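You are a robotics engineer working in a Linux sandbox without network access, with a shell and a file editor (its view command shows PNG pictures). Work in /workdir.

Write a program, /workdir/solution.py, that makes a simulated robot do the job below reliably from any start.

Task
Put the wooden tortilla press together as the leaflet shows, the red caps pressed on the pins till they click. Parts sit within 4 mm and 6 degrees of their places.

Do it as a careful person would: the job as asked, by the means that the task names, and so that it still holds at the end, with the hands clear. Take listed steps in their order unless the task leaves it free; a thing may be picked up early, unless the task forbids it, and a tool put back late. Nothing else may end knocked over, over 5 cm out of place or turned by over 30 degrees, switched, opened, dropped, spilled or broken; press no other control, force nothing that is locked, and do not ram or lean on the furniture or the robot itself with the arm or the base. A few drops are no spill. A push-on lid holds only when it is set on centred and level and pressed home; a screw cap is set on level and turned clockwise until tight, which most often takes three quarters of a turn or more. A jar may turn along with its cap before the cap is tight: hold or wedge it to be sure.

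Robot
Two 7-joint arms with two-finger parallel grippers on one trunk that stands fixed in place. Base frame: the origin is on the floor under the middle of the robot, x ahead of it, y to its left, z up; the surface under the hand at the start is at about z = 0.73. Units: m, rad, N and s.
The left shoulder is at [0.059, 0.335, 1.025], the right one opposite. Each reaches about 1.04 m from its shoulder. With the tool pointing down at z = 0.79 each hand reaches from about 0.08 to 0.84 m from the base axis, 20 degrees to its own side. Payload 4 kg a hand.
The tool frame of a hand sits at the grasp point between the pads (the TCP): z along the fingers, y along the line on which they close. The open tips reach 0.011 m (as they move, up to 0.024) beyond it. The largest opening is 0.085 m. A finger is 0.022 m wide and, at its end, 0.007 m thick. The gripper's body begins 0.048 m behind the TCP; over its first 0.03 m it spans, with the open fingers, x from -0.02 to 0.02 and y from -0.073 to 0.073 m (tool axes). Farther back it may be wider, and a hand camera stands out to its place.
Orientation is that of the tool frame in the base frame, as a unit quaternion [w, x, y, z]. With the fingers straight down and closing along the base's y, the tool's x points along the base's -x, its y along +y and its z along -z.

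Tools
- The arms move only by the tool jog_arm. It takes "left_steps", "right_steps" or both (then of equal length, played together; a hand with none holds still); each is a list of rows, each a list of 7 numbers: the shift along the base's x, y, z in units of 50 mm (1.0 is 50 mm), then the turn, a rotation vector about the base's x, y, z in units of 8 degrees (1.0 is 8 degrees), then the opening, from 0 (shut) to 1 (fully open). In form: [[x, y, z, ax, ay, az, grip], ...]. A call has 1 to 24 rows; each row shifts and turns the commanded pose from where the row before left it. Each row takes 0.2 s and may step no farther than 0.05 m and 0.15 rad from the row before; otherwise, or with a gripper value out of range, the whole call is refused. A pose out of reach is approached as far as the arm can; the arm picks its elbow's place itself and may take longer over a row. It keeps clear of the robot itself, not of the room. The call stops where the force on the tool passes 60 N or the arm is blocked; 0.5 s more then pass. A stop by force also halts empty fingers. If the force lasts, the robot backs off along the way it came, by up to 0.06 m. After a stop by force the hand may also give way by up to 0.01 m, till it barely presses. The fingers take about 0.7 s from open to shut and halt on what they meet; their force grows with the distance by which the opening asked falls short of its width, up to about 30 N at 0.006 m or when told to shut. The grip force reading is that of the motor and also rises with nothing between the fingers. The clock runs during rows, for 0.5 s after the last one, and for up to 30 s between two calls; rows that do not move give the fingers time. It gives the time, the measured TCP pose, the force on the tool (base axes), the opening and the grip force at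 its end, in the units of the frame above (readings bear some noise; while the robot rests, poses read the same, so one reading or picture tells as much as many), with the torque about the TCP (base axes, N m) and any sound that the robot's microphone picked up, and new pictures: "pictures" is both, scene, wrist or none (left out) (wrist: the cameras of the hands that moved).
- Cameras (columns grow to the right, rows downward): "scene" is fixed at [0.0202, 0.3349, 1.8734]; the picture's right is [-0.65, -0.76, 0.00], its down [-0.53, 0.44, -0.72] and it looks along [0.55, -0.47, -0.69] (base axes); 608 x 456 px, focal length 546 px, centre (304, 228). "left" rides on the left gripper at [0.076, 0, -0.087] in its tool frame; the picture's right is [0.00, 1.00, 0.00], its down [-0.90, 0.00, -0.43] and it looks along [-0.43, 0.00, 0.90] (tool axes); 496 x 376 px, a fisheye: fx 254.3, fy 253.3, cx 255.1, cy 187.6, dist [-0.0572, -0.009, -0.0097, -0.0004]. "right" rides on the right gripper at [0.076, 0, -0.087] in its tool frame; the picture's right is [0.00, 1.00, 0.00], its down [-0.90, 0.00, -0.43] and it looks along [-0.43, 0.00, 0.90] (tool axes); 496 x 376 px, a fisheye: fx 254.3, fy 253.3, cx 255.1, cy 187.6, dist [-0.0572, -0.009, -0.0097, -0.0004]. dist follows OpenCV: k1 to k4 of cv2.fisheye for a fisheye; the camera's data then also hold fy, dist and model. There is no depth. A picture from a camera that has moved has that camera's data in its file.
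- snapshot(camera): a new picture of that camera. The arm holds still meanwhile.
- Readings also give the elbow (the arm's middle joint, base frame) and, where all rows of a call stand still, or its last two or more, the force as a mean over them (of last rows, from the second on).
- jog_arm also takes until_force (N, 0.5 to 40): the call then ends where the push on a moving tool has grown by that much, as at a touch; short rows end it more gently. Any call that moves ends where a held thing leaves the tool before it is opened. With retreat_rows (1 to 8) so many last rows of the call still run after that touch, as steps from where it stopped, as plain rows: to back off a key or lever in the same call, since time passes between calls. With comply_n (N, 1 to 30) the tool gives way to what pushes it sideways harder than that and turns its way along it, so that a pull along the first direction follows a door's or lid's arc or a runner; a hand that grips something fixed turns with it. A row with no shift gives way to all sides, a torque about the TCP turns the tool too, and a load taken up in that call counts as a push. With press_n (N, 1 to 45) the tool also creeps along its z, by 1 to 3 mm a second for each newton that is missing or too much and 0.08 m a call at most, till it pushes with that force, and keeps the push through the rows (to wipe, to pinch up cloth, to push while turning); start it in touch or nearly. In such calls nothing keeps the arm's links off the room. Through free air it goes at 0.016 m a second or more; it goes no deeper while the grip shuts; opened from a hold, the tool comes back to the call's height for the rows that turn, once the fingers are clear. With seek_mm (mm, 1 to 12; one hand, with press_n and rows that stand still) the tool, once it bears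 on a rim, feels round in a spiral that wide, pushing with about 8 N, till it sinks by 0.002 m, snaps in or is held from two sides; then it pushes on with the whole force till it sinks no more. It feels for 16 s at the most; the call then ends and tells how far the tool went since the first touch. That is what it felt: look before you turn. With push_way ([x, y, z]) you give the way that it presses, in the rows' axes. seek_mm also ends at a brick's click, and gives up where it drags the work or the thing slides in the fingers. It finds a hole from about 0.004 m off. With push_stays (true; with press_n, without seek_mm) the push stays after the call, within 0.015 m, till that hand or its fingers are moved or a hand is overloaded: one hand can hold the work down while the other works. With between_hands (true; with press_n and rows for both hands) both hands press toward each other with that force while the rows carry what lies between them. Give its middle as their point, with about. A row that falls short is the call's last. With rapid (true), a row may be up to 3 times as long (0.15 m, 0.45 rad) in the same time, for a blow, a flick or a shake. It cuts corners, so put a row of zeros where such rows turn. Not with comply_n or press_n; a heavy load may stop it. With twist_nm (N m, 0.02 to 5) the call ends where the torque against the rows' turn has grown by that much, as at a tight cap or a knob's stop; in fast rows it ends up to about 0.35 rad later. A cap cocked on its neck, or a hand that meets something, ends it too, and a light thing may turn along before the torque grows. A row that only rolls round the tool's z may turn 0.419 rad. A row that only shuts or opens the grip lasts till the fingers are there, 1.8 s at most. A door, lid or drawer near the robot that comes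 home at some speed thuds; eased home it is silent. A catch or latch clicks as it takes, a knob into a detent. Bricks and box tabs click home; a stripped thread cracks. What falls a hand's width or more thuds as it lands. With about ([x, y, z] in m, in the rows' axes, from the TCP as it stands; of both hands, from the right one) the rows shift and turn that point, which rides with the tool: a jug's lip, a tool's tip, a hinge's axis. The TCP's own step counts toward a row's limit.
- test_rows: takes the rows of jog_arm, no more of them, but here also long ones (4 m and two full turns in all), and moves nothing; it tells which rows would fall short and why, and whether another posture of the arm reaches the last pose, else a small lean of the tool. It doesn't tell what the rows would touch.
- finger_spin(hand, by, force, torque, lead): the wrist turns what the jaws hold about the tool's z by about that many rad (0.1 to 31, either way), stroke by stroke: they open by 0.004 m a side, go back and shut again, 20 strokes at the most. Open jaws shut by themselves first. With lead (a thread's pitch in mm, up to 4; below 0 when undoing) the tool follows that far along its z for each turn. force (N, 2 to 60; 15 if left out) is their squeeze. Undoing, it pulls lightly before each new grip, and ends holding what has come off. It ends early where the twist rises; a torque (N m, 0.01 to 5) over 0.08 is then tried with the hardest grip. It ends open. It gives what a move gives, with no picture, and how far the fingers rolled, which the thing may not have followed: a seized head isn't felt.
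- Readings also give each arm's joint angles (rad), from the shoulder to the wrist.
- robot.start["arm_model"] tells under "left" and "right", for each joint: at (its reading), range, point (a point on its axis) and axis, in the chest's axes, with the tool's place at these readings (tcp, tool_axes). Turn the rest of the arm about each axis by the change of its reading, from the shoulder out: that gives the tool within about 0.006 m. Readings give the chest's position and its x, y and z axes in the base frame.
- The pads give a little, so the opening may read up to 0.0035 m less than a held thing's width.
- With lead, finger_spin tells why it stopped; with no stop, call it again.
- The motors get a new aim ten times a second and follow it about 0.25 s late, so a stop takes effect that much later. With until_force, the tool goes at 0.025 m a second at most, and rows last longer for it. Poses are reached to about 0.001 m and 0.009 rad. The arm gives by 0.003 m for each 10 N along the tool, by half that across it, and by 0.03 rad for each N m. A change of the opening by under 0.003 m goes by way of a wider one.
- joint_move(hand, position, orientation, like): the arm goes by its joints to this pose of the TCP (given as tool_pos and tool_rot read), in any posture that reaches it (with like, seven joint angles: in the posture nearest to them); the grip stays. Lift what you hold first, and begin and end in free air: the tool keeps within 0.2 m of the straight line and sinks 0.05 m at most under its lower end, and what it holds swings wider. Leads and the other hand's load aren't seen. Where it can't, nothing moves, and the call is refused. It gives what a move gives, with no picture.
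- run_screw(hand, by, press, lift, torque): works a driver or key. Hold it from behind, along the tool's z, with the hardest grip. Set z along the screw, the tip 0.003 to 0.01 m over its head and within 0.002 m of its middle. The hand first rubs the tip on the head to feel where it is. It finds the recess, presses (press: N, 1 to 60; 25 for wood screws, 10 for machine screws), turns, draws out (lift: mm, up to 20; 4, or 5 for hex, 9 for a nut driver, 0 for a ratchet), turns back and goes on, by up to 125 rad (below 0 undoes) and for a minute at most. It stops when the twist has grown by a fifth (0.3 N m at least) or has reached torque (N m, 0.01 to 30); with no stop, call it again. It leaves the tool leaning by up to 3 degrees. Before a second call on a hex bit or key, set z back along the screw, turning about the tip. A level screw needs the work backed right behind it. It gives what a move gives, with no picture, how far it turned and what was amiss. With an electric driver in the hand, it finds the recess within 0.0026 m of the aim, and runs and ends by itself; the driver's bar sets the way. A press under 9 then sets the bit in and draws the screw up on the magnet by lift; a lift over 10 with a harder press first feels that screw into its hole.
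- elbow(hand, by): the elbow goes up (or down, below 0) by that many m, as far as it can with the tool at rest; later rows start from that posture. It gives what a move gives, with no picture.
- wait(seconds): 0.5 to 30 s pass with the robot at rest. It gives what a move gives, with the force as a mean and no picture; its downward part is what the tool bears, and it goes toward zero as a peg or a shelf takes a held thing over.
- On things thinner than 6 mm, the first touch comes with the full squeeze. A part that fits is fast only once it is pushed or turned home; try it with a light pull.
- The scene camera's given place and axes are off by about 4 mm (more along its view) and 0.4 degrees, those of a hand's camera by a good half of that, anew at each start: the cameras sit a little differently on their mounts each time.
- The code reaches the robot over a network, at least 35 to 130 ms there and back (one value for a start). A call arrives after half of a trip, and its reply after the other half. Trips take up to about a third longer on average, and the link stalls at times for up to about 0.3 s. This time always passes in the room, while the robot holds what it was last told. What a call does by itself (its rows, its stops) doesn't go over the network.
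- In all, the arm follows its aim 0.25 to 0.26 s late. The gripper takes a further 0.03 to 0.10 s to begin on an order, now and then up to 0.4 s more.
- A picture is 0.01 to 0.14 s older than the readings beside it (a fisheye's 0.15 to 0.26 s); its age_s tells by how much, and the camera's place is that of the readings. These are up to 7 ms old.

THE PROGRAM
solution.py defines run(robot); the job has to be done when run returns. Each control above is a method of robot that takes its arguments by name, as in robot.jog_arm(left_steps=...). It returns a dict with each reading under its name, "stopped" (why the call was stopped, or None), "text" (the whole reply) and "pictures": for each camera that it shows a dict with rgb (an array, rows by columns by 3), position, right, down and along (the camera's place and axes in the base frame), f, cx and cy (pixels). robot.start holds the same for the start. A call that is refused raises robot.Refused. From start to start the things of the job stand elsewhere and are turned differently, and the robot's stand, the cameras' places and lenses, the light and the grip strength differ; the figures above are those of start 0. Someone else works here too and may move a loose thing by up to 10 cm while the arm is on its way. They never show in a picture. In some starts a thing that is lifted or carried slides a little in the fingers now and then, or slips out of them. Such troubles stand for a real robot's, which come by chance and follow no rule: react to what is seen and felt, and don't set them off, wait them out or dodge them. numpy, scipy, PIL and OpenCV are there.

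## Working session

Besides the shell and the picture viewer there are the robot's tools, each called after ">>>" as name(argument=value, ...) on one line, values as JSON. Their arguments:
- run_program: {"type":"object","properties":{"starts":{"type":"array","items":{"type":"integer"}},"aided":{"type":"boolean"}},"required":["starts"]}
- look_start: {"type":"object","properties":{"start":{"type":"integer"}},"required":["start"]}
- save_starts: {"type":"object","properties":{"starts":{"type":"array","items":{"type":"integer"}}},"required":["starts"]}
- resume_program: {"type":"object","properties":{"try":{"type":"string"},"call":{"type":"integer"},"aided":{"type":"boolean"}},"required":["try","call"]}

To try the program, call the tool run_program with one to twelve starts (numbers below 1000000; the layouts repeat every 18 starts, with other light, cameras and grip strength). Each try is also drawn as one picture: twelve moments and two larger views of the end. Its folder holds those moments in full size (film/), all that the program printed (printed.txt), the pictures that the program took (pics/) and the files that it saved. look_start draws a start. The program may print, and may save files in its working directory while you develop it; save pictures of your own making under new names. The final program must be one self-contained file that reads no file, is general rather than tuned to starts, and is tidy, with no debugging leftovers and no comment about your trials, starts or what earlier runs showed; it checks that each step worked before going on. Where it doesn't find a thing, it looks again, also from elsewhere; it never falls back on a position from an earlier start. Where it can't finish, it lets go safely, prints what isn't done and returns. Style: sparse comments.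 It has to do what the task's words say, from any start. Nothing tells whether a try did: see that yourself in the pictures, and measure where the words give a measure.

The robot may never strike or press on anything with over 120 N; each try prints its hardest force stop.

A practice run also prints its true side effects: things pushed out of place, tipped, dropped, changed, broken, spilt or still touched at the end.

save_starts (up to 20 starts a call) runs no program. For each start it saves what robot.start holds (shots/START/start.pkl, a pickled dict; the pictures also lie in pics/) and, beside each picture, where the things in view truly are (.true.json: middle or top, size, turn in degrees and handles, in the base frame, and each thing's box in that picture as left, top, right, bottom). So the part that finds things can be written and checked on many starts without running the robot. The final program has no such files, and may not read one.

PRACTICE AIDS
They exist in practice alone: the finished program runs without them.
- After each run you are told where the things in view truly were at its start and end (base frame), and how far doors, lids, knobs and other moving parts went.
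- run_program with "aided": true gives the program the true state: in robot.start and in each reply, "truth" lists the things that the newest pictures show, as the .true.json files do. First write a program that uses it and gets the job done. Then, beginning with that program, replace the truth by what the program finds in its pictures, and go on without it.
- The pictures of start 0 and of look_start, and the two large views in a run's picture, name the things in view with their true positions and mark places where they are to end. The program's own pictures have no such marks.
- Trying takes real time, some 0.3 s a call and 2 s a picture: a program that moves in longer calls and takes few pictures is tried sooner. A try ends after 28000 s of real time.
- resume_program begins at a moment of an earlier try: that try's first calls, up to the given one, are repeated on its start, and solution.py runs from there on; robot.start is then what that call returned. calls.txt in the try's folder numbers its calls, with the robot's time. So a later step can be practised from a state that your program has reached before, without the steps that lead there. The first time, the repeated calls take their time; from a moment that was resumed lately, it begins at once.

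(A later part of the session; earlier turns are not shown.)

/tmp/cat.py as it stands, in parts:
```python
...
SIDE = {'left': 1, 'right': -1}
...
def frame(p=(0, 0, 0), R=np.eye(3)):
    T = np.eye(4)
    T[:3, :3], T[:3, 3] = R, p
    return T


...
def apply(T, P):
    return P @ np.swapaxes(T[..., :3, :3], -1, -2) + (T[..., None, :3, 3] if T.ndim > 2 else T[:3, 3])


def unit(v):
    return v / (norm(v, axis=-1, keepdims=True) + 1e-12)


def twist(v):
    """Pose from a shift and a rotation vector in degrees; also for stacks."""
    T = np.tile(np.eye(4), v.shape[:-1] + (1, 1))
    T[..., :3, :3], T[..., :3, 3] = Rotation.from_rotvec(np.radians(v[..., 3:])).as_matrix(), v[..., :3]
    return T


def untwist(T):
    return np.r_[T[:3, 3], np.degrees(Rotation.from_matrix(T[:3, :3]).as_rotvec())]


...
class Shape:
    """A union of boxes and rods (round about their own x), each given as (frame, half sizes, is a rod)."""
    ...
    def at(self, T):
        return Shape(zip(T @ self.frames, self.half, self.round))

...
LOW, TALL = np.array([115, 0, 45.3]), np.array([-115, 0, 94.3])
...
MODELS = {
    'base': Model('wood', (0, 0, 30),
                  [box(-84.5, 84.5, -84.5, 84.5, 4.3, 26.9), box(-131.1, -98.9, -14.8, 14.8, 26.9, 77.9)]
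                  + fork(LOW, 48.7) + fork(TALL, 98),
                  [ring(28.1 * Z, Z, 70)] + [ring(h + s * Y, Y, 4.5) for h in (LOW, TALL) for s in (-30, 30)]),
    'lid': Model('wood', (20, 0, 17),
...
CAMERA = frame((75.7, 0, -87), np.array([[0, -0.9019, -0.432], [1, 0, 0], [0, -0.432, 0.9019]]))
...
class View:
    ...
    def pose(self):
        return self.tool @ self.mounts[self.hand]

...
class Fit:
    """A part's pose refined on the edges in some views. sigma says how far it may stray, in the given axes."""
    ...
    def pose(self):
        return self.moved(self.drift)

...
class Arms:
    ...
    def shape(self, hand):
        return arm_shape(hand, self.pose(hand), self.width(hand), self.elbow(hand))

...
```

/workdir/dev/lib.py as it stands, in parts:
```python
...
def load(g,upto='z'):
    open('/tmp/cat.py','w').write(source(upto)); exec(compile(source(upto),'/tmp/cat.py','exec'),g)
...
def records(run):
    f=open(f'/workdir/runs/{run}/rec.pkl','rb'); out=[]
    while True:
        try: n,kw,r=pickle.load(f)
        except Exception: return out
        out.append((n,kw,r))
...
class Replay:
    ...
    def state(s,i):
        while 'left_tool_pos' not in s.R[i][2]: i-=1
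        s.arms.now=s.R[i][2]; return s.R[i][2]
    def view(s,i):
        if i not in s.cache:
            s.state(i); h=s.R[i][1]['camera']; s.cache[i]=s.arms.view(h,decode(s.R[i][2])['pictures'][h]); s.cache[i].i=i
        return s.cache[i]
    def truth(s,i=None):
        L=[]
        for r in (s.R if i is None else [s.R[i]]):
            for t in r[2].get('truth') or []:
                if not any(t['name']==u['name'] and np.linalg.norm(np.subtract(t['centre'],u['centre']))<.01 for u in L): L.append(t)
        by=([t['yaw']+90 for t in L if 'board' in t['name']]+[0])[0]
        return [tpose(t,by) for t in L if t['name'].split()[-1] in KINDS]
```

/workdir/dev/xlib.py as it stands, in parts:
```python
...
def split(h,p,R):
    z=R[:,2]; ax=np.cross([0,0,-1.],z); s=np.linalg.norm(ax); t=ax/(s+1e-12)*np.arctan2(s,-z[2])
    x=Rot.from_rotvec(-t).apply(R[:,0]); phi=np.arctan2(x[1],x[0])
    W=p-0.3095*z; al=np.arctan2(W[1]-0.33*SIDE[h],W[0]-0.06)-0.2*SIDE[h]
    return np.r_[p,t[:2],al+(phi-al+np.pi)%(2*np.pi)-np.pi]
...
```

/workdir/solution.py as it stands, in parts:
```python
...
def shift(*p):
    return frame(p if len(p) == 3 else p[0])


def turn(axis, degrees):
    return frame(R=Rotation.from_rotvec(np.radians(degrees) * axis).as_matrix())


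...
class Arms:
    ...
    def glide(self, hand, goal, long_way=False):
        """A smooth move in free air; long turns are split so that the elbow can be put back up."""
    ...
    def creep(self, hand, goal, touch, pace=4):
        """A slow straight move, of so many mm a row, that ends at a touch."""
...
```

View /workdir/pics/m0.png

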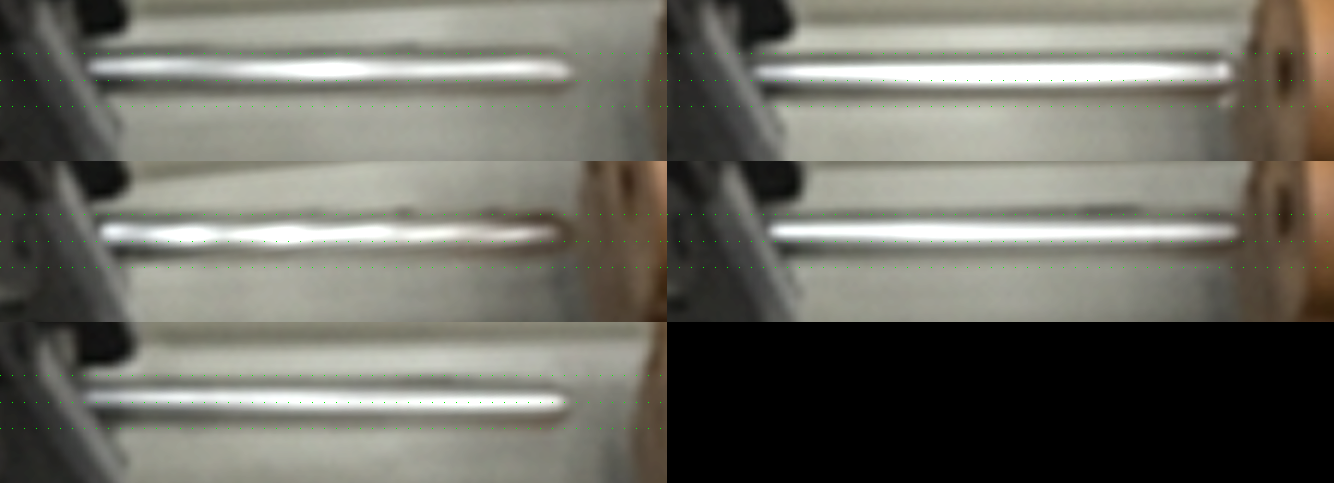

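```bash
cd /workdir; cat > dev/r5.py <<'EOF'
exec(open('/workdir/dev/lib.py').read()); load(globals(),'f')
run=sys.argv[1]; rp=Replay(globals(),run)
print({h:untwist(inv(CAMERA)@rp.arms.mounts[h]).round(2).tolist() for h in SIDE},{h:untwist(inv(CAMERA)@rp.arms.nominal[h]).round(2).tolist() for h in SIDE})
for i in rp.snaps:
    if not int(sys.argv[2])<=i<=int(sys.argv[3]): continue
    tr=dict(rp.truth(i))
    if 'base' not in tr: continue
    v=rp.view(i); T=tr['base']
    others=sum((MODELS[k].shape.at(t) for k,t in tr.items() if k in('lid','lever','saddle')),Shape())
    f=Fit(MODELS['base'],T,[v],others,(2,2,2,.3,.3,.3))
    if f.count<150: continue
    H=apply(T,LOW+30*Y); d=apply(f.pose,LOW+30*Y)-H; r=unit(H-v.eye); d-=r*(d@r)
    dc=apply(f.pose,Z*30)-apply(T,Z*30); rc=unit(apply(T,Z*30)-v.eye); dc-=rc*(dc@rc)
    print(i,v.hand[0],f.count,round(f.edges,2),'eye',(v.eye-H).round(0),'hole',d.round(1),'mid',dc.round(1),'cam',(dc@v.pose[:3,:2]).round(1),'age',round(v.lens.get('age_s',0),2))
EOF
python dev/r5.py 012_start2 20 260 | cut -c1-260
```

```text
{'left': [-0.87, -0.07, -1.01, -0.24, -0.2, -0.05], 'right': [-1.41, -0.69, -3.36, -0.21, 0.36, -0.14]} {'left': [0.5, -0.2, -1.43, 0.02, 0.0, 0.05], 'right': [-0.8, 1.01, -1.18, -0.01, 0.03, 0.06]}
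21 r 688 0.85 eye [-110. -190.  234.] hole [0.5 1.7 1.6] mid [1.1 1.3 0.8] cam [-1.1  1.5] age 0.23
26 l 531 0.88 eye [-266.  -68.  241.] hole [0.1 1.1 0.4] mid [0.5 0.4 0.4] cam [0.  0.7] age 0.25
28 l 688 0.82 eye [-114. -190.  240.] hole [0.5 0.4 0.6] mid [1.2 0.1 0. ] cam [-1.2  0.1] age 0.25
31 l 611 0.84 eye [ 22.  33. 246.] hole [ 0.9  1.2 -0.2] mid [ 1.   0.6 -0.7] cam [-0.7 -1.1] age 0.23
34 l 688 0.78 eye [-115.  131.  238.] hole [ 0.8  1.  -0.2] mid [ 1.3  0.7 -0.4] cam [ 1.3 -0.8] age 0.24
39 r 529 0.89 eye [-268.    8.  244.] hole [0.  1.2 0. ] mid [0.3 0.7 0.1] cam [ 0.8 -0.1] age 0.21
41 r 568 0.88 eye [-208.   46.  263.] hole [0.5 1.4 0.1] mid [0.8 0.9 0. ] cam [ 0.8 -0.9] age 0.21
44 r 640 0.86 eye [ -39. -119.  264.] hole [0.4 0.8 0.4] mid [ 1.   0.4 -0.2] cam [-0.3 -1.1] age 0.21
47 r 688 0.85 eye [-113. -192.  239.] hole [0.2 0.5 0.5] mid [0.9 0.2 0.1] cam [-0.9  0.2] age 0.22
49 l 362 0.71 eye [-75. 365. 219.] hole [ 0.8  1.  -1.3] mid [ 1.   0.8 -1.5] cam [ 1.  -1.3] age 0.23
70 r 491 0.84 eye [ -40. -294.  150.] hole [ 0.4 -0.   0. ] mid [ 1.2  0.1 -0.5] cam [-1.2 -0.4] age 0.23
73 r 469 0.82 eye [ -40. -294.  150.] hole [0.4 0.1 0.2] mid [ 1.1  0.1 -0.3] cam [-1.1 -0.3] age 0.23
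80 r 412 0.8 eye [ -40. -294.  150.] hole [0.5 0.1 0.2] mid [ 1.2  0.2 -0.3] cam [-1.2 -0.2] age 0.21
83 l 224 0.75 eye [-31. -29. 165.] hole [0.1 0.8 0.2] mid [ 0.3  0.1 -0.2] cam [-0.1 -0.4] age 0.23
84 r 412 0.79 eye [ -40. -294.  150.] hole [0.3 0.1 0.2] mid [ 1.1  0.1 -0.3] cam [-1.1 -0.2] age 0.22
86 r 294 0.64 eye [ -71. -352.  238.] hole [ 0.2 -0.   0. ] mid [ 0.7 -0.1 -0.2] cam [-0.6 -0.5] age 0.21
89 r 334 0.73 eye [-278. -433.  142.] hole [ 0.3 -0.3 -0.3] mid [ 0.4 -0.4 -0.6] cam [-0.6 -0.4] age 0.23
189 r 470 0.73 eye [-151. -166.  258.] hole [0.1 0.3 0.2] mid [ 0.6 -0.1  0. ] cam [-0.5 -0.4] age 0.22
192 r 328 0.81 eye [-300.   37.  221.] hole [0.3 0.9 0.3] mid [0.6 0.6 0.3] cam [ 0.7 -0.6] age 0.23
200 r 342 0.79 eye [-180. -102.  277.] hole [-0.1  0.4  0.1] mid [ 0.3 -0.1  0. ] cam [-0.2 -0.3] age 0.23
203 r 342 0.85 eye [-164. -310.  114.] hole [-0.1  0.1  0.1] mid [ 0.5 -0.2 -0.3] cam [-0.6 -0. ] age 0.23
213 l 254 0.67 eye [-65. 162. 158.] hole [ 1.3  0.9 -0.3] mid [ 1.8  0.1 -0.7] cam [1.6 0.4] age 0.25
234 r 378 0.8 eye [  83. -267.  186.] hole [1.  0.4 0.1] mid [ 1.1  0.5 -0.5] cam [-0.4 -1.2] age 0.21
237 r 379 0.8 eye [  83. -267.  186.] hole [1.  0.3 0. ] mid [ 1.   0.3 -0.5] cam [-0.3 -1.1] age 0.23
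245 r 373 0.75 eye [  83. -267.  186.] hole [1.1 0.4 0.1] mid [ 0.9  0.4 -0.4] cam [-0.4 -1. ] age 0.23
248 l 197 0.8 eye [-12. -63. 148.] hole [0.4 1.4 0.6] mid [ 0.3  0.7 -0.1] cam [-0.3  0.6] age 0.25
249 r 380 0.76 eye [  83. -267.  186.] hole [1.1 0.3 0. ] mid [ 1.   0.3 -0.5] cam [-0.3 -1.1] age 0.22
255 r 175 0.75 eye [-115. -367.  143.] hole [-0.7 -0.2 -1. ] mid [-0.6 -0.6 -1.3] cam [ 1.1 -0.4] age 0.22
```

```bash
cd /workdir; cat > dev/r6.py <<'EOF'
exec(open('/workdir/dev/lib.py').read()); load(globals(),'f')
run=sys.argv[1]; rp=Replay(globals(),run); H=sys.argv[2]
rp.state(0); cmd=rp.arms.pose(H); lastm=cmd
for i,(n,kw,r) in enumerate(rp.R):
    if n!='jog_arm' or H+'_steps' not in kw: continue
    rows=np.array(kw[H+'_steps']); c0=cmd.copy()
    for w in rows: cmd=frame(cmd[:3,3]+50*w[:3],twist(np.r_[0,0,0,8*w[3:6]])[:3,:3]@cmd[:3,:3])
    rp.state(i); m=rp.arms.pose(H)
    if int(sys.argv[3])<=i<=int(sys.argv[4]):
        print(i,len(rows),kw.get('until_force'),'dcmd',(cmd-c0)[:3,3].round(1),'dmeas',(m-lastm)[:3,3].round(1),'err',(m-cmd)[:3,3].round(1),untwist(m@inv(cmd))[3:].round(2),'F',r[H+'_wrist_force'],'STOP' if r['stopped'] else '')
    lastm=m
    if r['stopped']: cmd=m
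EOF
python dev/r6.py 012_start2 left 112 156; python dev/r6.py 012_start13 right 115 146; python - <<'EOF'
exec(open('/workdir/dev/lib.py').read())
print(records('012_start2')[125][2]['text'][:700])
EOF
```

```text
112 6 None dcmd [ 0.  0. 95.] dmeas [-2.6  3.1 93.6] err [-3.1  2.8 -2.4] [-0.38  0.05  0.07] F [-0.5, -0.3, -0.6] 
113 14 None dcmd [ 34.2 357.7   0.7] dmeas [ 36.  353.8   2.2] err [-1.3 -1.1 -0.9] [-0.11 -0.01  0.13] F [0.0, 0.3, -1.3] 
114 18 10 dcmd [ -0.5   1.6 -69.5] dmeas [  0.7   2.8 -70.2] err [-0.2  0.1 -1.6] [ 0.04 -0.03  0.1 ] F [0.7, -0.7, -1.5] 
119 3 None dcmd [ -0.6 -11.9   0.9] dmeas [ -1.4 -12.3   2.8] err [-1.  -0.3  0.3] [-0.    0.12  0.06] F [-0.1, -0.6, -1.7] 
122 3 None dcmd [ 0.7 -2.8  0.1] dmeas [ 1.2 -2.3 -0.7] err [-0.4  0.2 -0.6] [-0.42 -0.22  0.13] F [0.4, 0.0, -0.4] 
123 3 None dcmd [-0.3 -0.2  0.1] dmeas [-1.6 -0.2 -0.9] err [-1.8  0.3 -1.6] [-0.33  0.1   0.19] F [-0.3, 0.5, -1.1] 
124 3 None dcmd [ 0.7 -0.1  0.6] dmeas [ 1.4 -0.1 -0.3] err [-1.1  0.3 -2.5] [ 0.04 -0.2   0.11] F [0.3, 0.5, -0.9] 
125 10 3 dcmd [-0.1 -9.   0.8] dmeas [ 0.7 -2.9  1.7] err [-0.3  6.4 -1.6] [ 0.24 -0.32  0.08] F [0.0, 1.1, -0.7] STOP
128 3 None dcmd [-0.1  8.1 -0. ] dmeas [-0.3  7.9  0.5] err [-0.2 -0.2  0.5] [-0.49  0.34  0.13] F [0.9, -0.1, 0.1] 
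129 3 None dcmd [-1.1 -3.2 -0.9] dmeas [-1.7 -3.6 -1.9] err [-0.9 -0.5 -0.4] [-0.24  0.36  0.04] F [0.4, -1.0, -0.1] 
132 3 None dcmd [ 0.6 -0.8 -0.7] dmeas [ 0.2 -0.7  0.1] err [-1.3 -0.4  0.4] [-0.08  0.11 -0.07] F [0.2, 0.8, -1.1] 
133 3 None dcmd [ 0.4  0.  -0.3] dmeas [ 1.1 -0.4 -0.5] err [-0.6 -0.8  0.2] [-0.46  0.34 -0.1 ] F [-0.1, 0.5, -1.6] 
134 3 None dcmd [-0.2  0.3 -0. ] dmeas [-0.1  0.   0.1] err [-0.5 -1.1  0.3] [-0.65  0.43 -0.14] F [0.0, -0.6, -1.2] 
135 9 3 dcmd [-0.1 -8.7 -0.1] dmeas [-0.1 -3.4 -0.7] err [-0.5  4.3 -0.3] [-0.35  0.19 -0.16] F [0.2, 0.6, -0.2] STOP
138 3 None dcmd [-0.1  8.5 -0. ] dmeas [-0.7  7.9  0.8] err [-0.6 -0.6  0.8] [0. 0. 0.] F [-0.8, 0.1, -1.4] 
139 3 None dcmd [-0.  -2.4  0.2] dmeas [ 0.3 -2.4  0.2] err [-0.3 -0.6  0.8] [ 0.15  0.02 -0.16] F [-0.4, -0.3, -0.9] 
142 3 None dcmd [ 0.1  2.7 -1.7] dmeas [ 1.4  2.6 -1.6] err [ 1.  -0.7  0.9] [-0.17  0.1   0.24] F [0.6, 0.6, -1.0] 
145 3 None dcmd [-0.5 -3.2  2. ] dmeas [-0.6 -3.1  2.3] err [ 0.9 -0.5  1.2] [0.13 0.1  0.01] F [-0.2, -0.5, -0.4] 
148 4 None dcmd [ 0.5 -0.6 -0.4] dmeas [ 0.1  1.1 -1.4] err [0.6 1.2 0.2] [ 0.05 -0.11  0.02] F [0.2, 0.3, -1.1] 
149 3 None dcmd [ 0.1 -1.   0.5] dmeas [ 0.  -2.3  0.3] err [ 0.4 -0.1 -0. ] [ 0.15 -0.31  0.1 ] F [0.2, -0.3, 0.0] 
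150 3 None dcmd [0.1 0.4 0.3] dmeas [0.  0.2 0.5] err [ 0.3 -0.3  0.2] [-0.21 -0.08  0.02] F [0.3, 0.2, -0.6] 
151 9 3 dcmd [ 0.2 -8.8  0. ] dmeas [-0.2 -4.8  1.2] err [-0.1  3.7  1.3] [-0.49  0.06 -0.19] F [-1.0, 0.1, 0.0] STOP
154 13 4 dcmd [ -0.1 -31.5  -0.5] dmeas [  0.3 -30.8  -0.9] err [ 0.4  0.7 -0.4] [ 0.24 -0.08 -0.11] F [-0.8, 0.1, 0.5] 
155 12 4 dcmd [ -0.3 -29.5  -0.2] dmeas [ -0.3 -16.3   0.1] err [ 0.4 13.8 -0.1] [-0.26 -0.17  0.14] F [-0.1, 0.9, 1.0] STOP
118 3 None dcmd [ -0.1 -11.1  -0.3] dmeas [  0.2 -10.    0.9] err [0.7 0.6 1.4] [-0.29 -0.34  0.03] F [-0.3, -0.2, -0.5] 
121 3 None dcmd [-0.9 -0.7 -0.1] dmeas [-1.7 -1.3 -1.4] err [-0.1 -0.   0.1] [ 0.15 -0.11 -0.28] F [1.3, -0.9, -0.4] 
124 3 None dcmd [ 0.4 -2.6  0.6] dmeas [ 0.3 -2.4  2.1] err [-0.2  0.2  1.6] [-0.2  -0.07  0.03] F [0.0, 0.6, -0.4] 
125 3 None dcmd [ 0.2 -0.1 -0.7] dmeas [ 1.7 -0.4 -1.1] err [ 1.3 -0.2  1.2] [-0.33 -0.02  0.15] F [-0.4, -0.4, -0.4] 
126 3 None dcmd [-0.8  0.2 -0. ] dmeas [-2.2  0.3 -1.3] err [-0.  -0.1 -0.1] [-0.24  0.07 -0.02] F [-0.2, 0.3, -1.0] 
127 10 3 dcmd [ 0.6 -9.   0.8] dmeas [ 0.  -4.9  1.9] err [-0.7  4.   1. ] [-0.24  0.14 -0.08] F [0.2, 1.3, 0.2] STOP
130 12 4 dcmd [  0.9 -29.4  -0.1] dmeas [ 0.3 -0.4 -0.2] err [-0.6 29.  -0.1] [ 1.48 -0.02  0.52] F [-0.3, 1.1, -0.3] STOP
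133 3 None dcmd [-0.2 10.4 -0. ] dmeas [ 0.4 10.7 -0.7] err [ 0.6  0.3 -0.7] [-0.33 -0.37 -0.43] F [0.0, -0.1, 0.8] 
134 3 None dcmd [ 0.2 -2.4  0.5] dmeas [-0.1 -2.2 -0.1] err [ 0.3  0.5 -1.3] [-0.28 -0.19  0.07] F [-0.3, 0.0, -1.1] 
137 3 None dcmd [ 0.8 -3.   0.2] dmeas [ 1.3 -4.3  1.5] err [ 0.9 -0.8  0. ] [-0.15 -0.18  0.17] F [-1.2, 0.4, -0.9] 
138 3 None dcmd [-0.3  0.7 -0.6] dmeas [-0.1  1.6 -1.1] err [ 1.1  0.1 -0.5] [-0.24 -0.21 -0.22] F [0.2, 0.4, -0.4] 
139 10 3 dcmd [-0.1 -9.2  0.1] dmeas [-0.7 -9.4 -0.1] err [ 0.5 -0.1 -0.6] [-0.4  -0.16 -0.17] F [-0.1, -0.6, -0.8] 
140 23 4 dcmd [  1.2 -56.    0.2] dmeas [  1.  -55.9   0.6] err [ 0.4  0.  -0.2] [-0.44 -0.07 -0.12] F [-1.9, 1.3, 1.1] STOP
143 3 None dcmd [0. 0. 0.] dmeas [ 1.3 -0.2 -1.3] err [ 1.3 -0.2 -1.3] [-0.16 -0.   -0.03] F [-0.6, -0.4, -0.2] 
144 4 None dcmd [-14.8  -7.8  41.8] dmeas [-15.2  -8.   42.6] err [ 0.9 -0.4 -0.5] [-0.  0. -0.] F [-0.1, 1.0, 0.2] 
time: 316.1
left_tool_pos: [0.7265, 0.2401, 0.8068]
left_tool_rot: [0.058, 0.706, -0.703, 0.061]
left_wrist_force: [0.0, 1.1, -0.7]
left_wrist_torque: [0.04, 0.03, -0.01]
left_grip_width: 0.0218
left_grasp_force: 37.7
left_joint angles: [-0.051, 1.107, -0.307, 0.836, 0.112, 1.201, 1.438]
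left_elbow: [0.4358, 0.3562, 1.2139]
right_tool_pos: [0.6132, 0.2055, 0.848]
right_tool_rot: [0.0, 0.899, -0.001, 0.438]
right_wrist_force: [0.2, 0.0, -0.4]
right_wrist_torque: [0.0, 0.0, 0.01]
right_grip_width: 0.0856
right_grasp_force: 0.1
right_joint angles: [1.206, 1.08, 0.347, 1.162, 0.867, 0.653, -1.749]
right_elbow: [0.1996, 0.0159, 1.2213]
left joints allow a turn about the tool's z of: [1.745, -4.88
```

```bash
cd /workdir; cat > dev/x_wig.py <<'EOF'


def run(robot):
    class R:
        Refused = robot.Refused
        def __getattr__(s, n): return getattr(robot, n)
    A = Arms.__new__(Arms)
    A.robot, A.heard, A.load = robot, '', dict.fromkeys(SIDE)
    A.now = robot.wait(seconds=0.5)
    A.aim = {h: A.pose(h) for h in SIDE}; A.grip = {'left': 85, 'right': 0}
    H = 'right'
    def truth():
        r = robot.snapshot(camera='right')['truth']
        b = [t for t in r if 'base' in t['name']]
        if not b: b = [t for t in robot.snapshot(camera='left')['truth'] if 'base' in t['name']]
        b = b[0]
        p = max([t for t in r if 'hinge pin' in t['name']], key=lambda t: t['centre'][2])
        B = shift(np.array(b['centre']) * 1e3 - 55 * Z) @ turn(Z, b['yaw'] + 90)
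        return B, np.array(p['centre']) * 1e3, p['tilt']
    B, p, tilt = truth()
    hold = inv(A.pose(H)) @ shift(p) @ turn(Z, -90) @ shift(-26 * X)
    def tool(B, out, dx, dz):
        return B @ shift(LOW + (dx, 30.3 + out, dz)) @ turn(Z, -90) @ inv(hold)
    def depth(B):
        return (inv(B) @ A.pose(H) @ hold)[1, 3] - 30.3
    trials = [(v, e) for e in ((0, 2.5), (0, -2.5), (2.5, 0), (-2.5, 0), (2, -3), (-2.5, 2.5)) for v in ('wig3', 'wig2', 'seek')]
    for v, (dx, dz) in trials:
        try:
            B, p, tilt = truth()
            A.glide(H, tool(B, 82, dx, dz)); A.glide(H, tool(B, 80, dx, dz))
            hit = A.creep(H, tool(B, 70, dx, dz), 3, pace=1)
            B1, p1, t1 = truth(); d1 = depth(B1)
            s = f'{v} {dx} {dz} hit {hit} d {d1:.1f} err {(apply(inv(B1), p1) - LOW)[[0, 2]].round(1)} tilt {t1} base {(B1 - B)[:2, 3].round(0)}'
            if hit:
                way = list(map(float, -B1[:3, 1]))
                if v == 'seek':
                    r = robot.jog_arm(right_steps=[[0, 0, 0, 0, 0, 0, 0]] * 3, press_n=3, seek_mm=4, push_way=way, pictures='none')
                else:
                    k = np.arange(17); rad = 2.8 * np.sin(np.pi * k / 16) ** 0.7 if 0 else 2.8 * np.minimum(k / 10, (16 - k) / 2)
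                    pts = rad[:, None] * (np.outer(np.cos(k * 0.9), B1[:3, 0]) + np.outer(np.sin(k * 0.9), Z))
                    r = robot.jog_arm(right_steps=[[*map(float, d / 50), 0, 0, 0, 0] for d in np.diff(pts, axis=0)], press_n=int(v[-1]), push_way=way, pictures='none')
                t0 = A.now['time']; A.now = r; A.aim[H] = A.pose(H)
                B2, p2, t2 = truth()
                s += f" -> d {depth(B2):.1f} tilt {t2} base {(B2 - B1)[:2, 3].round(0)} {untwist(B2 @ inv(B1))[5]:.0f} F {r['right_wrist_force']} t {r['time'] - t0:.1f} {r['stopped']} | {[l[:150] for l in r['text'].split(chr(10))[16:] if 'joints allow' not in l][:2]}"
                B1 = B2
            print(s, flush=True)
            A.glide(H, shift(B1[:3, 1] * (83 - depth(B1))) @ A.pose(H))
        except (Trouble, robot.Refused) as e:
            print('EXC', v, e, flush=True)
EOF
cat src/[abc]_*.py dev/x_wig.py > solution.py; sed -n 119,123p runs/012_start13/calls.txt | cut -c1-80
```

```text
119 271.4 s snapshot
120 271.7 s snapshot
121 273.7 s jog_arm
122 273.8 s snapshot
123 274.1 s snapshot
```

>>> resume_program(try="012_start13", call=120, aided=true)

```text
start 13: the program ran to its end; ended at 451 s after 134 calls; force stops 0; side effects: wp pin0 is still touched; picture: runs/013_start13/film.png
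truly, at the start (base frame, m): wooden press base middle [0.605, 0.049, 0.797], turned -89.0 degrees; wooden press lid middle [0.594, 0.392, 0.765], turned -25.0 degrees; iron saddle middle [0.471, 0.188, 0.752], turned 140.0 degrees; dark press lever middle [0.608, -0.096, 0.762], turned -89.0 degrees; hinge pin middle [0.693, -0.212, 0.762], turned -5.0 degrees; hinge pin middle [0.633, -0.213, 0.762], turned -5.0 degrees; red pin cap middle [0.562, -0.212, 0.762], turned 1.0 degrees; red pin cap middle [0.502, -0.212, 0.762], turned 1.0 degrees; white prep board middle [0.605, 0.049, 0.746], turned -89.0 degrees
truly, at the end (base frame, m): wooden press base middle [0.606, 0.047, 0.797], turned -90.0 degrees; wooden press lid middle [0.632, 0.048, 0.793], turned -90.0 degrees; iron saddle middle [0.471, 0.188, 0.752], turned 140.0 degrees; dark press lever middle [0.608, -0.096, 0.762], turned -89.0 degrees; hinge pin middle [0.719, 0.134, 0.789], turned 6.0 degrees; hinge pin middle [0.633, -0.213, 0.762], turned 3.0 degrees; red pin cap middle [0.562, -0.212, 0.762], turned 1.0 degrees; red pin cap middle [0.502, -0.212, 0.762], turned 1.0 degrees; white prep board middle [0.605, 0.049, 0.746], turned -89.0 degrees; press leaflet middle [0.924, 0.083, 0.863], turned -92.0 degrees
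truly, parts that move: dial turns from 0 (shut) to 355 (open) degrees: 0 at the start, 0 to 0 on the way, 0 at the end
 -2.5 hit True d 72.8 err [-0.6 -1.3] tilt 91 base [0. 0.] -> d 62.6 tilt 87 base [0. 0.] -0 F [0.5, -0.5, -3.0] t 3.9 None | ['right_elbow: [0.3536, -0.068, 1.1759]', 'chest position: [0.0001, -0.0, 1.0248]']
wig2 0 -2.5 hit True d 71.4 err [ 0.3 -0.3] tilt 88 base [0. 0.] -> d 62.1 tilt 88 base [0. 0.] -0 F [-0.3, -0.6, -2.1] t 4.0 None | ['right_elbow: [0.352, -0.068, 1.1764]', 'chest position: [0.0, -0.0, 1.0248]']
seek 0 -2.5 hit False d 71.2 err [ 0.3 -1.3] tilt 88 base [0. 0.]
wig3 2.5 0 hit True d 74.3 err [2.4 1.7] tilt 88 base [0. 0.] -> d 74.9 tilt 88 base [ 0. -1.] -1 F [-1.3, 2.0, -2.7] t 4.0 None | ['right_elbow: [0.3578, -0.0652, 1.1673]', 'chest position: [0.0, 0.0001, 1.0248]']
wig2 2.5 0 hit True d 76.1 err [3.  1.7] tilt 88 base [0. 0.] -> d 75.7 tilt 89 base [0. 0.] 0 F [1.2, 2.1, -0.7] t 4.0 None | ['right_elbow: [0.3542, -0.0653, 1.1632]', 'chest position: [0.0, 0.0001, 1.0248]']
seek 2.5 0 hit True d 75.7 err [2.  1.7] tilt 88 base [0. 0.] -> d 18.1 tilt 88 base [0. 0.] 0 F [0.2, -0.2, 0.1] t 10.2 None | ['right_grasp_force: 41.3', 'right_joint angles: [0.702, 1.121, 0.316, 0.881, -0.342, 0.784, -1.957]']
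wig3 -2.5 0 hit True d 75.7 err [-2.   1.7] tilt 88 base [0. 0.] -> d 72.7 tilt 90 base [0. 0.] 0 F [0.6, 2.9, -3.2] t 4.0 None | ['right_elbow: [0.3528, -0.0667, 1.1743]', 'chest position: [0.0001, 0.0001, 1.0248]']
wig2 -2.5 0 hit False d 70.7 err [0.  0.7] tilt 90 base [0. 0.]
seek -2.5 0 hit True d 73.5 err [-1.   1.7] tilt 90 base [0. 0.] -> d 14.4 tilt 90 base [0. 0.] 0 F [0.4, -0.3, -0.2] t 9.1 None | ['right_grasp_force: 40.9', 'right_joint angles: [0.696, 1.098, 0.3, 0.937, -0.347, 0.735, -1.916]']
wig3 2 -3 hit True d 74.7 err [ 2.  -2.3] tilt 89 base [0. 0.] -> d 70.2 tilt 87 base [0. 0.] 0 F [-2.9, 0.0, -0.8] t 4.0 None | ['right_elbow: [0.3543, -0.0646, 1.1662]', 'chest position: [0.0, -0.0, 1.0248]']
wig2 2 -3 hit False d 69.4 err [ 2.  -1.3] tilt 88 base [0. 0.]
seek 2 -3 hit False d 71.6 err [ 1.  -1.3] tilt 88 base [0. 0.]
wig3 -2.5 2.5 hit True d 74.8 err [-2.   3.7] tilt 88 base [0. 0.] -> d 73.0 tilt 91 base [ 1. -1.] 0 F [0.8, 2.5, -2.3] t 4.0 None | ['right_elbow: [0.3512, -0.0669, 1.1746]', 'chest position: [0.0001, -0.0, 1.0248]']
wig2 -2.5 2.5 hit True d 73.4 err [-2.   2.7] tilt 90 base [0. 0.] -> d 65.2 tilt 92 base [0. 0.] 0 F [-1.9, 0.0, -1.1] t 4.0 None | ['right_elbow: [0.3519, -0.0689, 1.1792]', 'chest position: [0.0, -0.0, 1.0248]']
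seek -2.5 2.5 hit False d 71.6 err [-2.   0.7] tilt 92 base [0. 0.]
```

```bash
cd /workdir; head -5 runs/013_start13/printed.txt | cut -c1-150; sed -i 's/\[l\[:150\] for l in r\[.text.\].split(chr(10))\[16:\] if .joints allow. not in l\]\[:2\]/[l[:400] for l in r["text"].split(chr(10)) if not l.startswith(("left", "right", "chest", "time"))]/' dev/x_wig.py; grep -n "startswith" dev/x_wig.py | cut -c1-50; grep -n seek runs/013_start13/calls.txt | head -3 | cut -c1-300; sed -n 125,128p runs/013_start13/calls.txt | cut -c1-200
```

```text
wig3 0 2.5 hit True d 75.0 err [1.4 2.7] tilt 90 base [0. 0.] -> d 73.2 tilt 90 base [0. 0.] -0 F [-1.1, 2.3, -3.1] t 4.0 None | ['right_elbow: [0.355
wig2 0 2.5 hit True d 71.2 err [0.3 1.7] tilt 91 base [0. 0.] -> d 62.2 tilt 91 base [0. 0.] -0 F [-2.1, -0.4, -1.2] t 3.9 None | ['right_elbow: [0.35
seek 0 2.5 hit False d 71.5 err [0.3 1.7] tilt 91 base [0. 0.]
wig3 0 -2.5 hit True d 72.8 err [-0.6 -1.3] tilt 91 base [0. 0.] -> d 62.6 tilt 87 base [0. 0.] -0 F [0.5, -0.5, -3.0] t 3.9 None | ['right_elbow: [0.
wig2 0 -2.5 hit True d 71.4 err [ 0.3 -0.3] tilt 88 base [0. 0.] -> d 62.1 tilt 88 base [0. 0.] -0 F [-0.3, -0.6, -2.1] t 4.0 None | ['right_elbow: [0
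44:                s += f" -> d {depth(B2):.1f} ti
125 273.9 s jog_arm
126 276.1 s jog_arm
127 276.2 s snapshot
128 280.1 s jog_arm
```

```bash
cd /workdir; python - <<'EOF'
s=open('dev/x_wig.py').read()
a=s.index("    trials = "); 
s=s[:a]+'''    trials = [(v, e) for e in ((0, 3), (3.5, 0), (0, -3), (-3.5, 0), (0, 0)) for v in ('touch3', 'free3')] + [('free2', (3, 2)), ('free4', (-3, 2)), ('free3', (5, 3)), ('free3', (9, 0))]
    for v, (dx, dz) in trials:
        try:
            B, p, tilt = truth()
            hold = inv(A.pose(H)) @ shift(p) @ turn(Z, np.degrees(np.arctan2(*(A.pose(H) @ hold)[1::-1, 0]))) @ turn(Y, tilt - 90) @ shift(-26 * X)
            A.glide(H, tool(B, 82, dx, dz)); A.glide(H, tool(B, 79, dx, dz))
            hit = v[0] == 't' and A.creep(H, tool(B, 72, dx, dz), 3, pace=1)
            B1, p1, t1 = truth(); d1 = depth(B1)
            s = f'{v} {dx} {dz} hit {hit} d {d1:.1f} err {(apply(inv(B1), p1) - LOW)[[0, 2]].round(1)} tilt {t1} base {(B1 - B)[:2, 3].round(0)}'
            r = robot.jog_arm(right_steps=[[0, 0, 0, 0, 0, 0, 0]] * 3, press_n=int(v[-1]), seek_mm=4, push_way=list(map(float, -B1[:3, 1])), pictures='none')
            t0 = A.now['time']; A.now = r; A.aim[H] = A.pose(H)
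            B2, p2, t2 = truth()
            s += f" -> d {depth(B2):.1f} tilt {t2} base {(B2 - B1)[:2, 3].round(0)} {untwist(B2 @ inv(B1))[5]:.0f} F {r['right_wrist_force']} t {r['time'] - t0:.1f} {r['stopped']} | {[l[:260] for l in r['text'].split(chr(10)) if not l.startswith(('left', 'right', 'chest', 'time'))]}"
            print(s, flush=True)
            A.glide(H, shift(B2[:3, 1] * (83 - depth(B2))) @ A.pose(H))
        except (Trouble, robot.Refused) as e:
            print('EXC', v, e, flush=True)
'''
open('dev/x_seek.py','w').write(s)
EOF
cat src/[abc]_*.py dev/x_seek.py > solution.py
```

```text
(no output)
```

>>> resume_program(try="012_start13", call=120, aided=true)

```text
start 13: the program ran to its end; ended at 511 s after 105 calls; force stops 0; side effects: wp pin0 is still touched; picture: runs/014_start13/film.png
truly, at the start (base frame, m): wooden press base middle [0.605, 0.049, 0.797], turned -89.0 degrees; wooden press lid middle [0.594, 0.392, 0.765], turned -25.0 degrees; iron saddle middle [0.471, 0.188, 0.752], turned 140.0 degrees; dark press lever middle [0.608, -0.096, 0.762], turned -89.0 degrees; hinge pin middle [0.693, -0.212, 0.762], turned -5.0 degrees; hinge pin middle [0.633, -0.213, 0.762], turned -5.0 degrees; red pin cap middle [0.562, -0.212, 0.762], turned 1.0 degrees; red pin cap middle [0.502, -0.212, 0.762], turned 1.0 degrees; white prep board middle [0.605, 0.049, 0.746], turned -89.0 degrees
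truly, at the end (base frame, m): wooden press base middle [0.607, 0.041, 0.797], turned -95.0 degrees; wooden press lid middle [0.634, 0.039, 0.793], turned -95.0 degrees; iron saddle middle [0.471, 0.188, 0.752], turned 140.0 degrees; dark press lever middle [0.608, -0.096, 0.762], turned -89.0 degrees; hinge pin middle [0.739, 0.116, 0.789], turned -3.0 degrees; hinge pin middle [0.633, -0.213, 0.762], turned 2.0 degrees; red pin cap middle [0.562, -0.212, 0.762], turned 1.0 degrees; red pin cap middle [0.502, -0.213, 0.762], turned 1.0 degrees; white prep board middle [0.605, 0.049, 0.746], turned -89.0 degrees; press leaflet middle [0.924, 0.083, 0.863], turned -92.0 degrees
 went since the first touch: [0.0027, -0.0632, -0.0009]']
free3 -3.5 0 hit False d 78.1 err [-3.   0.7] tilt 90 base [0. 0.] -> d 23.5 tilt 90 base [0. 0.] 0 F [-0.5, -0.7, 0.2] t 9.0 stopped in row 3 (right hand): it sank and bears again, or is held from two sides; the commanded pose is now the measured one | ['the right tool went since the first touch: [0.0021, -0.0513, -0.0009]', 'stopped in row 3 (right hand): it sank and bears again, or is held from two sides; the commanded pose is now the measured one']
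touch3 0 0 hit False d 72.4 err [0.  0.7] tilt 90 base [0. 0.] -> d 11.9 tilt 91 base [ 2. -2.] -2 F [-0.7, 1.5, -0.8] t 19.1 stopped in row 3 (right hand): it sank and bears again, or is held from two sides; the commanded pose is now the measured one | ['the right tool went since the first touch: [0.0035, -0.0059, 0.0005]', 'stopped in row 3 (right hand): it sank and bears again, or is held from two sides; the commanded pose is now the measured one']
free3 0 0 hit False d 79.1 err [-0.8 -0.3] tilt 90 base [0. 0.] -> d 10.2 tilt 90 base [ 0. -3.] -1 F [-0.6, 1.2, -0.4] t 19.4 stopped in row 3 (right hand): it sank and bears again, or is held from two sides; the commanded pose is now the measured one | ['the right tool went since the first touch: [0.0009, -0.0065, 0.001]', 'stopped in row 3 (right hand): it sank and bears again, or is held from two sides; the commanded pose is now the measured one']
free2 3 2 hit False d 80.2 err [1.8 1.7] tilt 90 base [0. 0.] -> d 30.1 tilt 91 base [0. 0.] -0 F [-0.6, -0.5, -0.4] t 10.8 None | ['the right tool went since the first touch: [-0.0041, -0.0441, -0.0023]']
free4 -3 2 hit False d 78.5 err [-3.2  1.7] tilt 89 base [0. 0.] -> d 26.7 tilt 90 base [0. 0.] -0 F [0.0, 1.4, -1.9] t 7.6 stopped in row 3 (right hand): it sank and bears again, or is held from two sides; the commanded pose is now the measured one | ['the right tool went since the first touch: [-0.0009, -0.0465, -0.0009]', 'stopped in row 3 (right hand): it sank and bears again, or is held from two sides; the commanded pose is now the measured one']
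free3 5 3 hit False d 79.1 err [4.8 3.7] tilt 90 base [0. 0.] -> d 12.6 tilt 91 base [0. 0.] -1 F [-0.5, -0.7, -1.1] t 14.2 None | ['the right tool went since the first touch: [-0.007, -0.0639, -0.0036]']
free3 9 0 hit False d 79.2 err [10.5  0.7] tilt 90 base [0. 0.] -> d 76.9 tilt 90 base [ 0. -2.] -1 F [0.5, 1.9, -1.7] t 17.8 None | ['the right tool went since the first touch: [0.0028, -0.0036, 0.0007]']
```

```bash
cd /workdir; sed -e 's/stopped in row 3 (right hand): //; s/; the commanded pose is now the measured one//g; s/the right tool went since the first touch//; s/, .stopped in.*//' runs/014_start13/printed.txt | cut -c1-260
```

```text
touch3 0 3 hit True d 74.8 err [1.4 3.7] tilt 90 base [0. 0.] -> d 10.3 tilt 92 base [0. 0.] -0 F [-0.8, 0.1, -0.9] t 10.0 None | [': [0.0011, -0.0649, -0.0027]']
free3 0 3 hit False d 79.7 err [0.5 2.7] tilt 90 base [0. 0.] -> d 10.7 tilt 91 base [0. 0.] -0 F [0.6, 1.8, -1.3] t 9.3 None | [': [0.001, -0.0632, -0.0006]']
touch3 3.5 0 hit False d 73.4 err [ 1.4 -0.3] tilt 89 base [0. 0.] -> d 27.5 tilt 90 base [0. 0.] -0 F [-0.1, 1.0, 0.5] t 8.5 it sank and bears again, or is held from two sides | [': [-0.0028, -0.0464, 0.0008]'
free3 3.5 0 hit False d 78.8 err [3.5 0.7] tilt 90 base [0. 0.] -> d 13.6 tilt 91 base [0. 0.] -1 F [-0.9, -0.3, -1.2] t 12.3 None | [': [-0.0009, -0.0637, 0.0001]']
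touch3 0 -3 hit True d 72.7 err [-1.  -1.3] tilt 90 base [0. 0.] -> d 11.7 tilt 91 base [0. 0.] 0 F [-0.4, 0.8, 0.4] t 9.1 None | [': [0.0003, -0.0615, 0.002]']
free3 0 -3 hit False d 78.7 err [ 0.  -3.3] tilt 91 base [0. 0.] -> d 13.1 tilt 90 base [ 0. -1.] 0 F [0.0, -0.8, -1.0] t 11.1 None | [': [0.0018, -0.0635, 0.0025]']
touch3 -3.5 0 hit True d 74.6 err [-3.  -0.3] tilt 90 base [0. 0.] -> d 11.4 tilt 90 base [0. 0.] 0 F [1.3, 1.9, -1.6] t 9.4 None | [': [0.0027, -0.0632, -0.0009]']
free3 -3.5 0 hit False d 78.1 err [-3.   0.7] tilt 90 base [0. 0.] -> d 23.5 tilt 90 base [0. 0.] 0 F [-0.5, -0.7, 0.2] t 9.0 it sank and bears again, or is held from two sides | [': [0.0021, -0.0513, -0.0009]'
touch3 0 0 hit False d 72.4 err [0.  0.7] tilt 90 base [0. 0.] -> d 11.9 tilt 91 base [ 2. -2.] -2 F [-0.7, 1.5, -0.8] t 19.1 it sank and bears again, or is held from two sides | [': [0.0035, -0.0059, 0.0005]'
free3 0 0 hit False d 79.1 err [-0.8 -0.3] tilt 90 base [0. 0.] -> d 10.2 tilt 90 base [ 0. -3.] -1 F [-0.6, 1.2, -0.4] t 19.4 it sank and bears again, or is held from two sides | [': [0.0009, -0.0065, 0.001]'
free2 3 2 hit False d 80.2 err [1.8 1.7] tilt 90 base [0. 0.] -> d 30.1 tilt 91 base [0. 0.] -0 F [-0.6, -0.5, -0.4] t 10.8 None | [': [-0.0041, -0.0441, -0.0023]']
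free4 -3 2 hit False d 78.5 err [-3.2  1.7] tilt 89 base [0. 0.] -> d 26.7 tilt 90 base [0. 0.] -0 F [0.0, 1.4, -1.9] t 7.6 it sank and bears again, or is held from two sides | [': [-0.0009, -0.0465, -0.0009]'
free3 5 3 hit False d 79.1 err [4.8 3.7] tilt 90 base [0. 0.] -> d 12.6 tilt 91 base [0. 0.] -1 F [-0.5, -0.7, -1.1] t 14.2 None | [': [-0.007, -0.0639, -0.0036]']
free3 9 0 hit False d 79.2 err [10.5  0.7] tilt 90 base [0. 0.] -> d 76.9 tilt 90 base [ 0. -2.] -1 F [0.5, 1.9, -1.7] t 17.8 None | [': [0.0028, -0.0036, 0.0007]']
```

```bash
cd /workdir; sed -n 216,240p runs/012_start2/log.txt | grep -v "fit base" | cut -c1-190; sed -n 376,391p runs/012_start2/log.txt | grep -E "press|!"| cut -c1-190; sed -n 160,180p runs/012_start13/log.txt | grep -E "press|!|inhand|misfit"| cut -c1-190
```

```text
255 539s plan cap 1 right 0.7 [19.7, 0.0, 21.1, -0.0, 10.0, 0.0] [0.0, 0.0, 0.0] [20.0, 0.0, 0.0]
255 539s misfit pin 1 [-9.5, 0.5, 2.0] [-0.0, -3.0, 0.5]
266 566s fit cap 1 n101 e0.72 w0.61 c0.97 each[0.74] (566.1,-130.8,761.3) yaw -89.5 pitch -0.0 roll -0.0 ERR(0.1,1.2,-0.7) True
274 578s gripped right 31 [4.0, 0.5, 1.1]
278 584s gripped right 22 [0.9, -0.1, 1.3]
283 591s inhand cap 1 n73 e0.73 w0.69 c0.98 each[0.82, 0.15] (726.8,55.0,786.2) yaw -90.1 pitch 2.3 roll 20.3 ERR(0.8,2.0,-1.8) [-2.3, 0.0, 0.8, -0.0, 2.0, -0.1]
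286 593s inhand cap 1 n70 e0.74 w0.69 c0.98 each[0.81, 0.0] (726.8,65.2,785.9) yaw -89.9 pitch 0.1 roll 20.4 ERR(0.8,3.2,-2.1) [-0.7, 0.1, 0.8, -0.0, 0.3, -0.0]
286 593s misfit cap 1 [19.7, 0.8, -1.0] [0.4, -0.1, -0.1]
288 596s press 18.0 [0.0, -0.3, -0.1] [0.0, 2.1, 1.4]
289 597s press 16.0 [-0.1, 0.6, -0.8] [1.1, 2.7, -0.2]
290 598s press 14.0 [-0.3, -0.6, -0.6] [0.2, 3.2, 0.3]
291 599s press 12.0 [0.7, -1.1, -0.2] [0.7, 3.3, -0.3]
292 600s press 10.0 [-0.2, -3.0, 1.1] [1.4, 2.7, 0.5]
293 602s press 8.0 [0.7, 0.2, -0.3] [0.2, 3.1, -0.1]
294 603s press 6.0 [0.8, -1.3, -1.7] [0.0, 2.2, -0.2]
295 604s press 4.0 [0.5, -1.3, -3.2] [-0.4, 3.1, -0.9]
296 605s press 2.0 [-0.3, -1.0, -2.4] [0.1, 3.1, -0.3]
297 606s press 0.0 [2.6, -1.5, -2.2] [0.3, 1.5, 0.5]
298 607s press -2.0 [-0.4, -2.4, -2.1] [-0.7, 1.8, -0.6]
299 608s ! jog_arm  ['heard: snap']
299 608s press -4.0 [0.6, -3.4, -1.8] [-0.2, 2.8, 0.3]
302 613s DONE cap 1 (726.0,84.9,786.9) yaw -89.7 pitch -0.0 roll 0.1 ERR(1.0,0.9,-0.1)
530 1083s press 18.0 [0.3, 0.4, 0.1] [0.8, 0.0, -0.1]
531 1084s press 16.0 [0.1, -0.6, -0.2] [-0.7, -0.2, -0.1]
532 1085s press 14.0 [0.0, -0.7, -0.6] [-0.3, 0.8, -0.3]
533 1086s press 12.0 [-0.3, 0.3, 0.5] [-0.7, 0.0, 0.1]
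534 1087s press 10.0 [0.9, -0.1, -1.0] [-0.6, 0.7, 0.4]
535 1088s press 8.0 [-0.6, 0.4, -0.1] [-0.5, 1.1, -0.8]
536 1089s press 6.0 [-0.3, 0.3, -0.1] [0.3, 0.6, 0.4]
537 1090s press 4.0 [-0.3, -0.2, -1.5] [-0.5, -1.0, 0.2]
538 1092s press 2.0 [0.2, -0.2, -0.7] [0.7, 0.5, -0.6]
539 1092s press 0.0 [0.3, -0.9, -1.6] [0.6, 1.2, 0.1]
540 1094s press -2.0 [-0.6, -2.1, -2.2] [-0.4, 1.2, 0.1]
541 1094s ! jog_arm  ['heard: snap']
541 1094s press -4.0 [-0.8, -2.0, -1.0] [-1.6, 1.0, 0.4]
178 358s inhand cap 1 n73 e0.79 w0.73 c0.98 each[0.85, 0.44] (722.2,-23.0,785.0) yaw -89.5 pitch 1.8 roll 9.9 ERR(1.2,3.0,-3.0) [-2.3, -0.0, 2.1, -0.0, 1.7, -0.0]
181 360s inhand cap 1 n71 e0.84 w0.86 c0.98 each[0.91, 0.38] (721.4,-13.0,785.3) yaw -89.5 pitch 0.1 roll 10.1 ERR(0.4,3.0,-2.7) [-0.1, -0.1, 0.0, 0.0, 0.1, 0.0]
181 360s misfit cap 1 [20.4, 0.4, -1.1] [0.1, -0.1, -0.3]
185 366s press 18.0 [-0.2, 0.0, 0.1] [-0.9, 1.1, 0.1]
186 367s press 16.0 [-1.2, 0.7, -0.4] [-0.7, 0.1, -0.7]
187 368s press 14.0 [-0.5, -0.6, 0.6] [-0.2, 0.8, -0.1]
188 369s press 12.0 [-0.1, 0.3, -0.3] [-0.4, 0.9, 1.0]
189 370s press 10.0 [0.3, -2.6, -0.1] [0.6, 2.1, 0.6]
190 371s press 8.0 [-1.0, -3.8, 0.4] [0.2, 2.9, 0.1]
191 372s press 6.0 [-1.0, -5.8, 1.1] [0.1, 4.8, 0.5]
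192 373s press 4.0 [0.1, -3.8, -1.9] [0.1, 4.2, 0.4]
193 374s press 2.0 [0.3, -1.7, -2.0] [0.1, 0.8, 0.5]
194 375s press 0.0 [1.5, -2.1, -3.6] [0.2, 1.8, -0.2]
195 376s press -2.0 [0.1, -2.3, -1.0] [0.3, 1.3, 1.0]
196 377s ! jog_arm  ['heard: snap']
196 377s press -4.0 [0.3, -2.3, -1.0] [-0.1, 2.4, -0.3]
```

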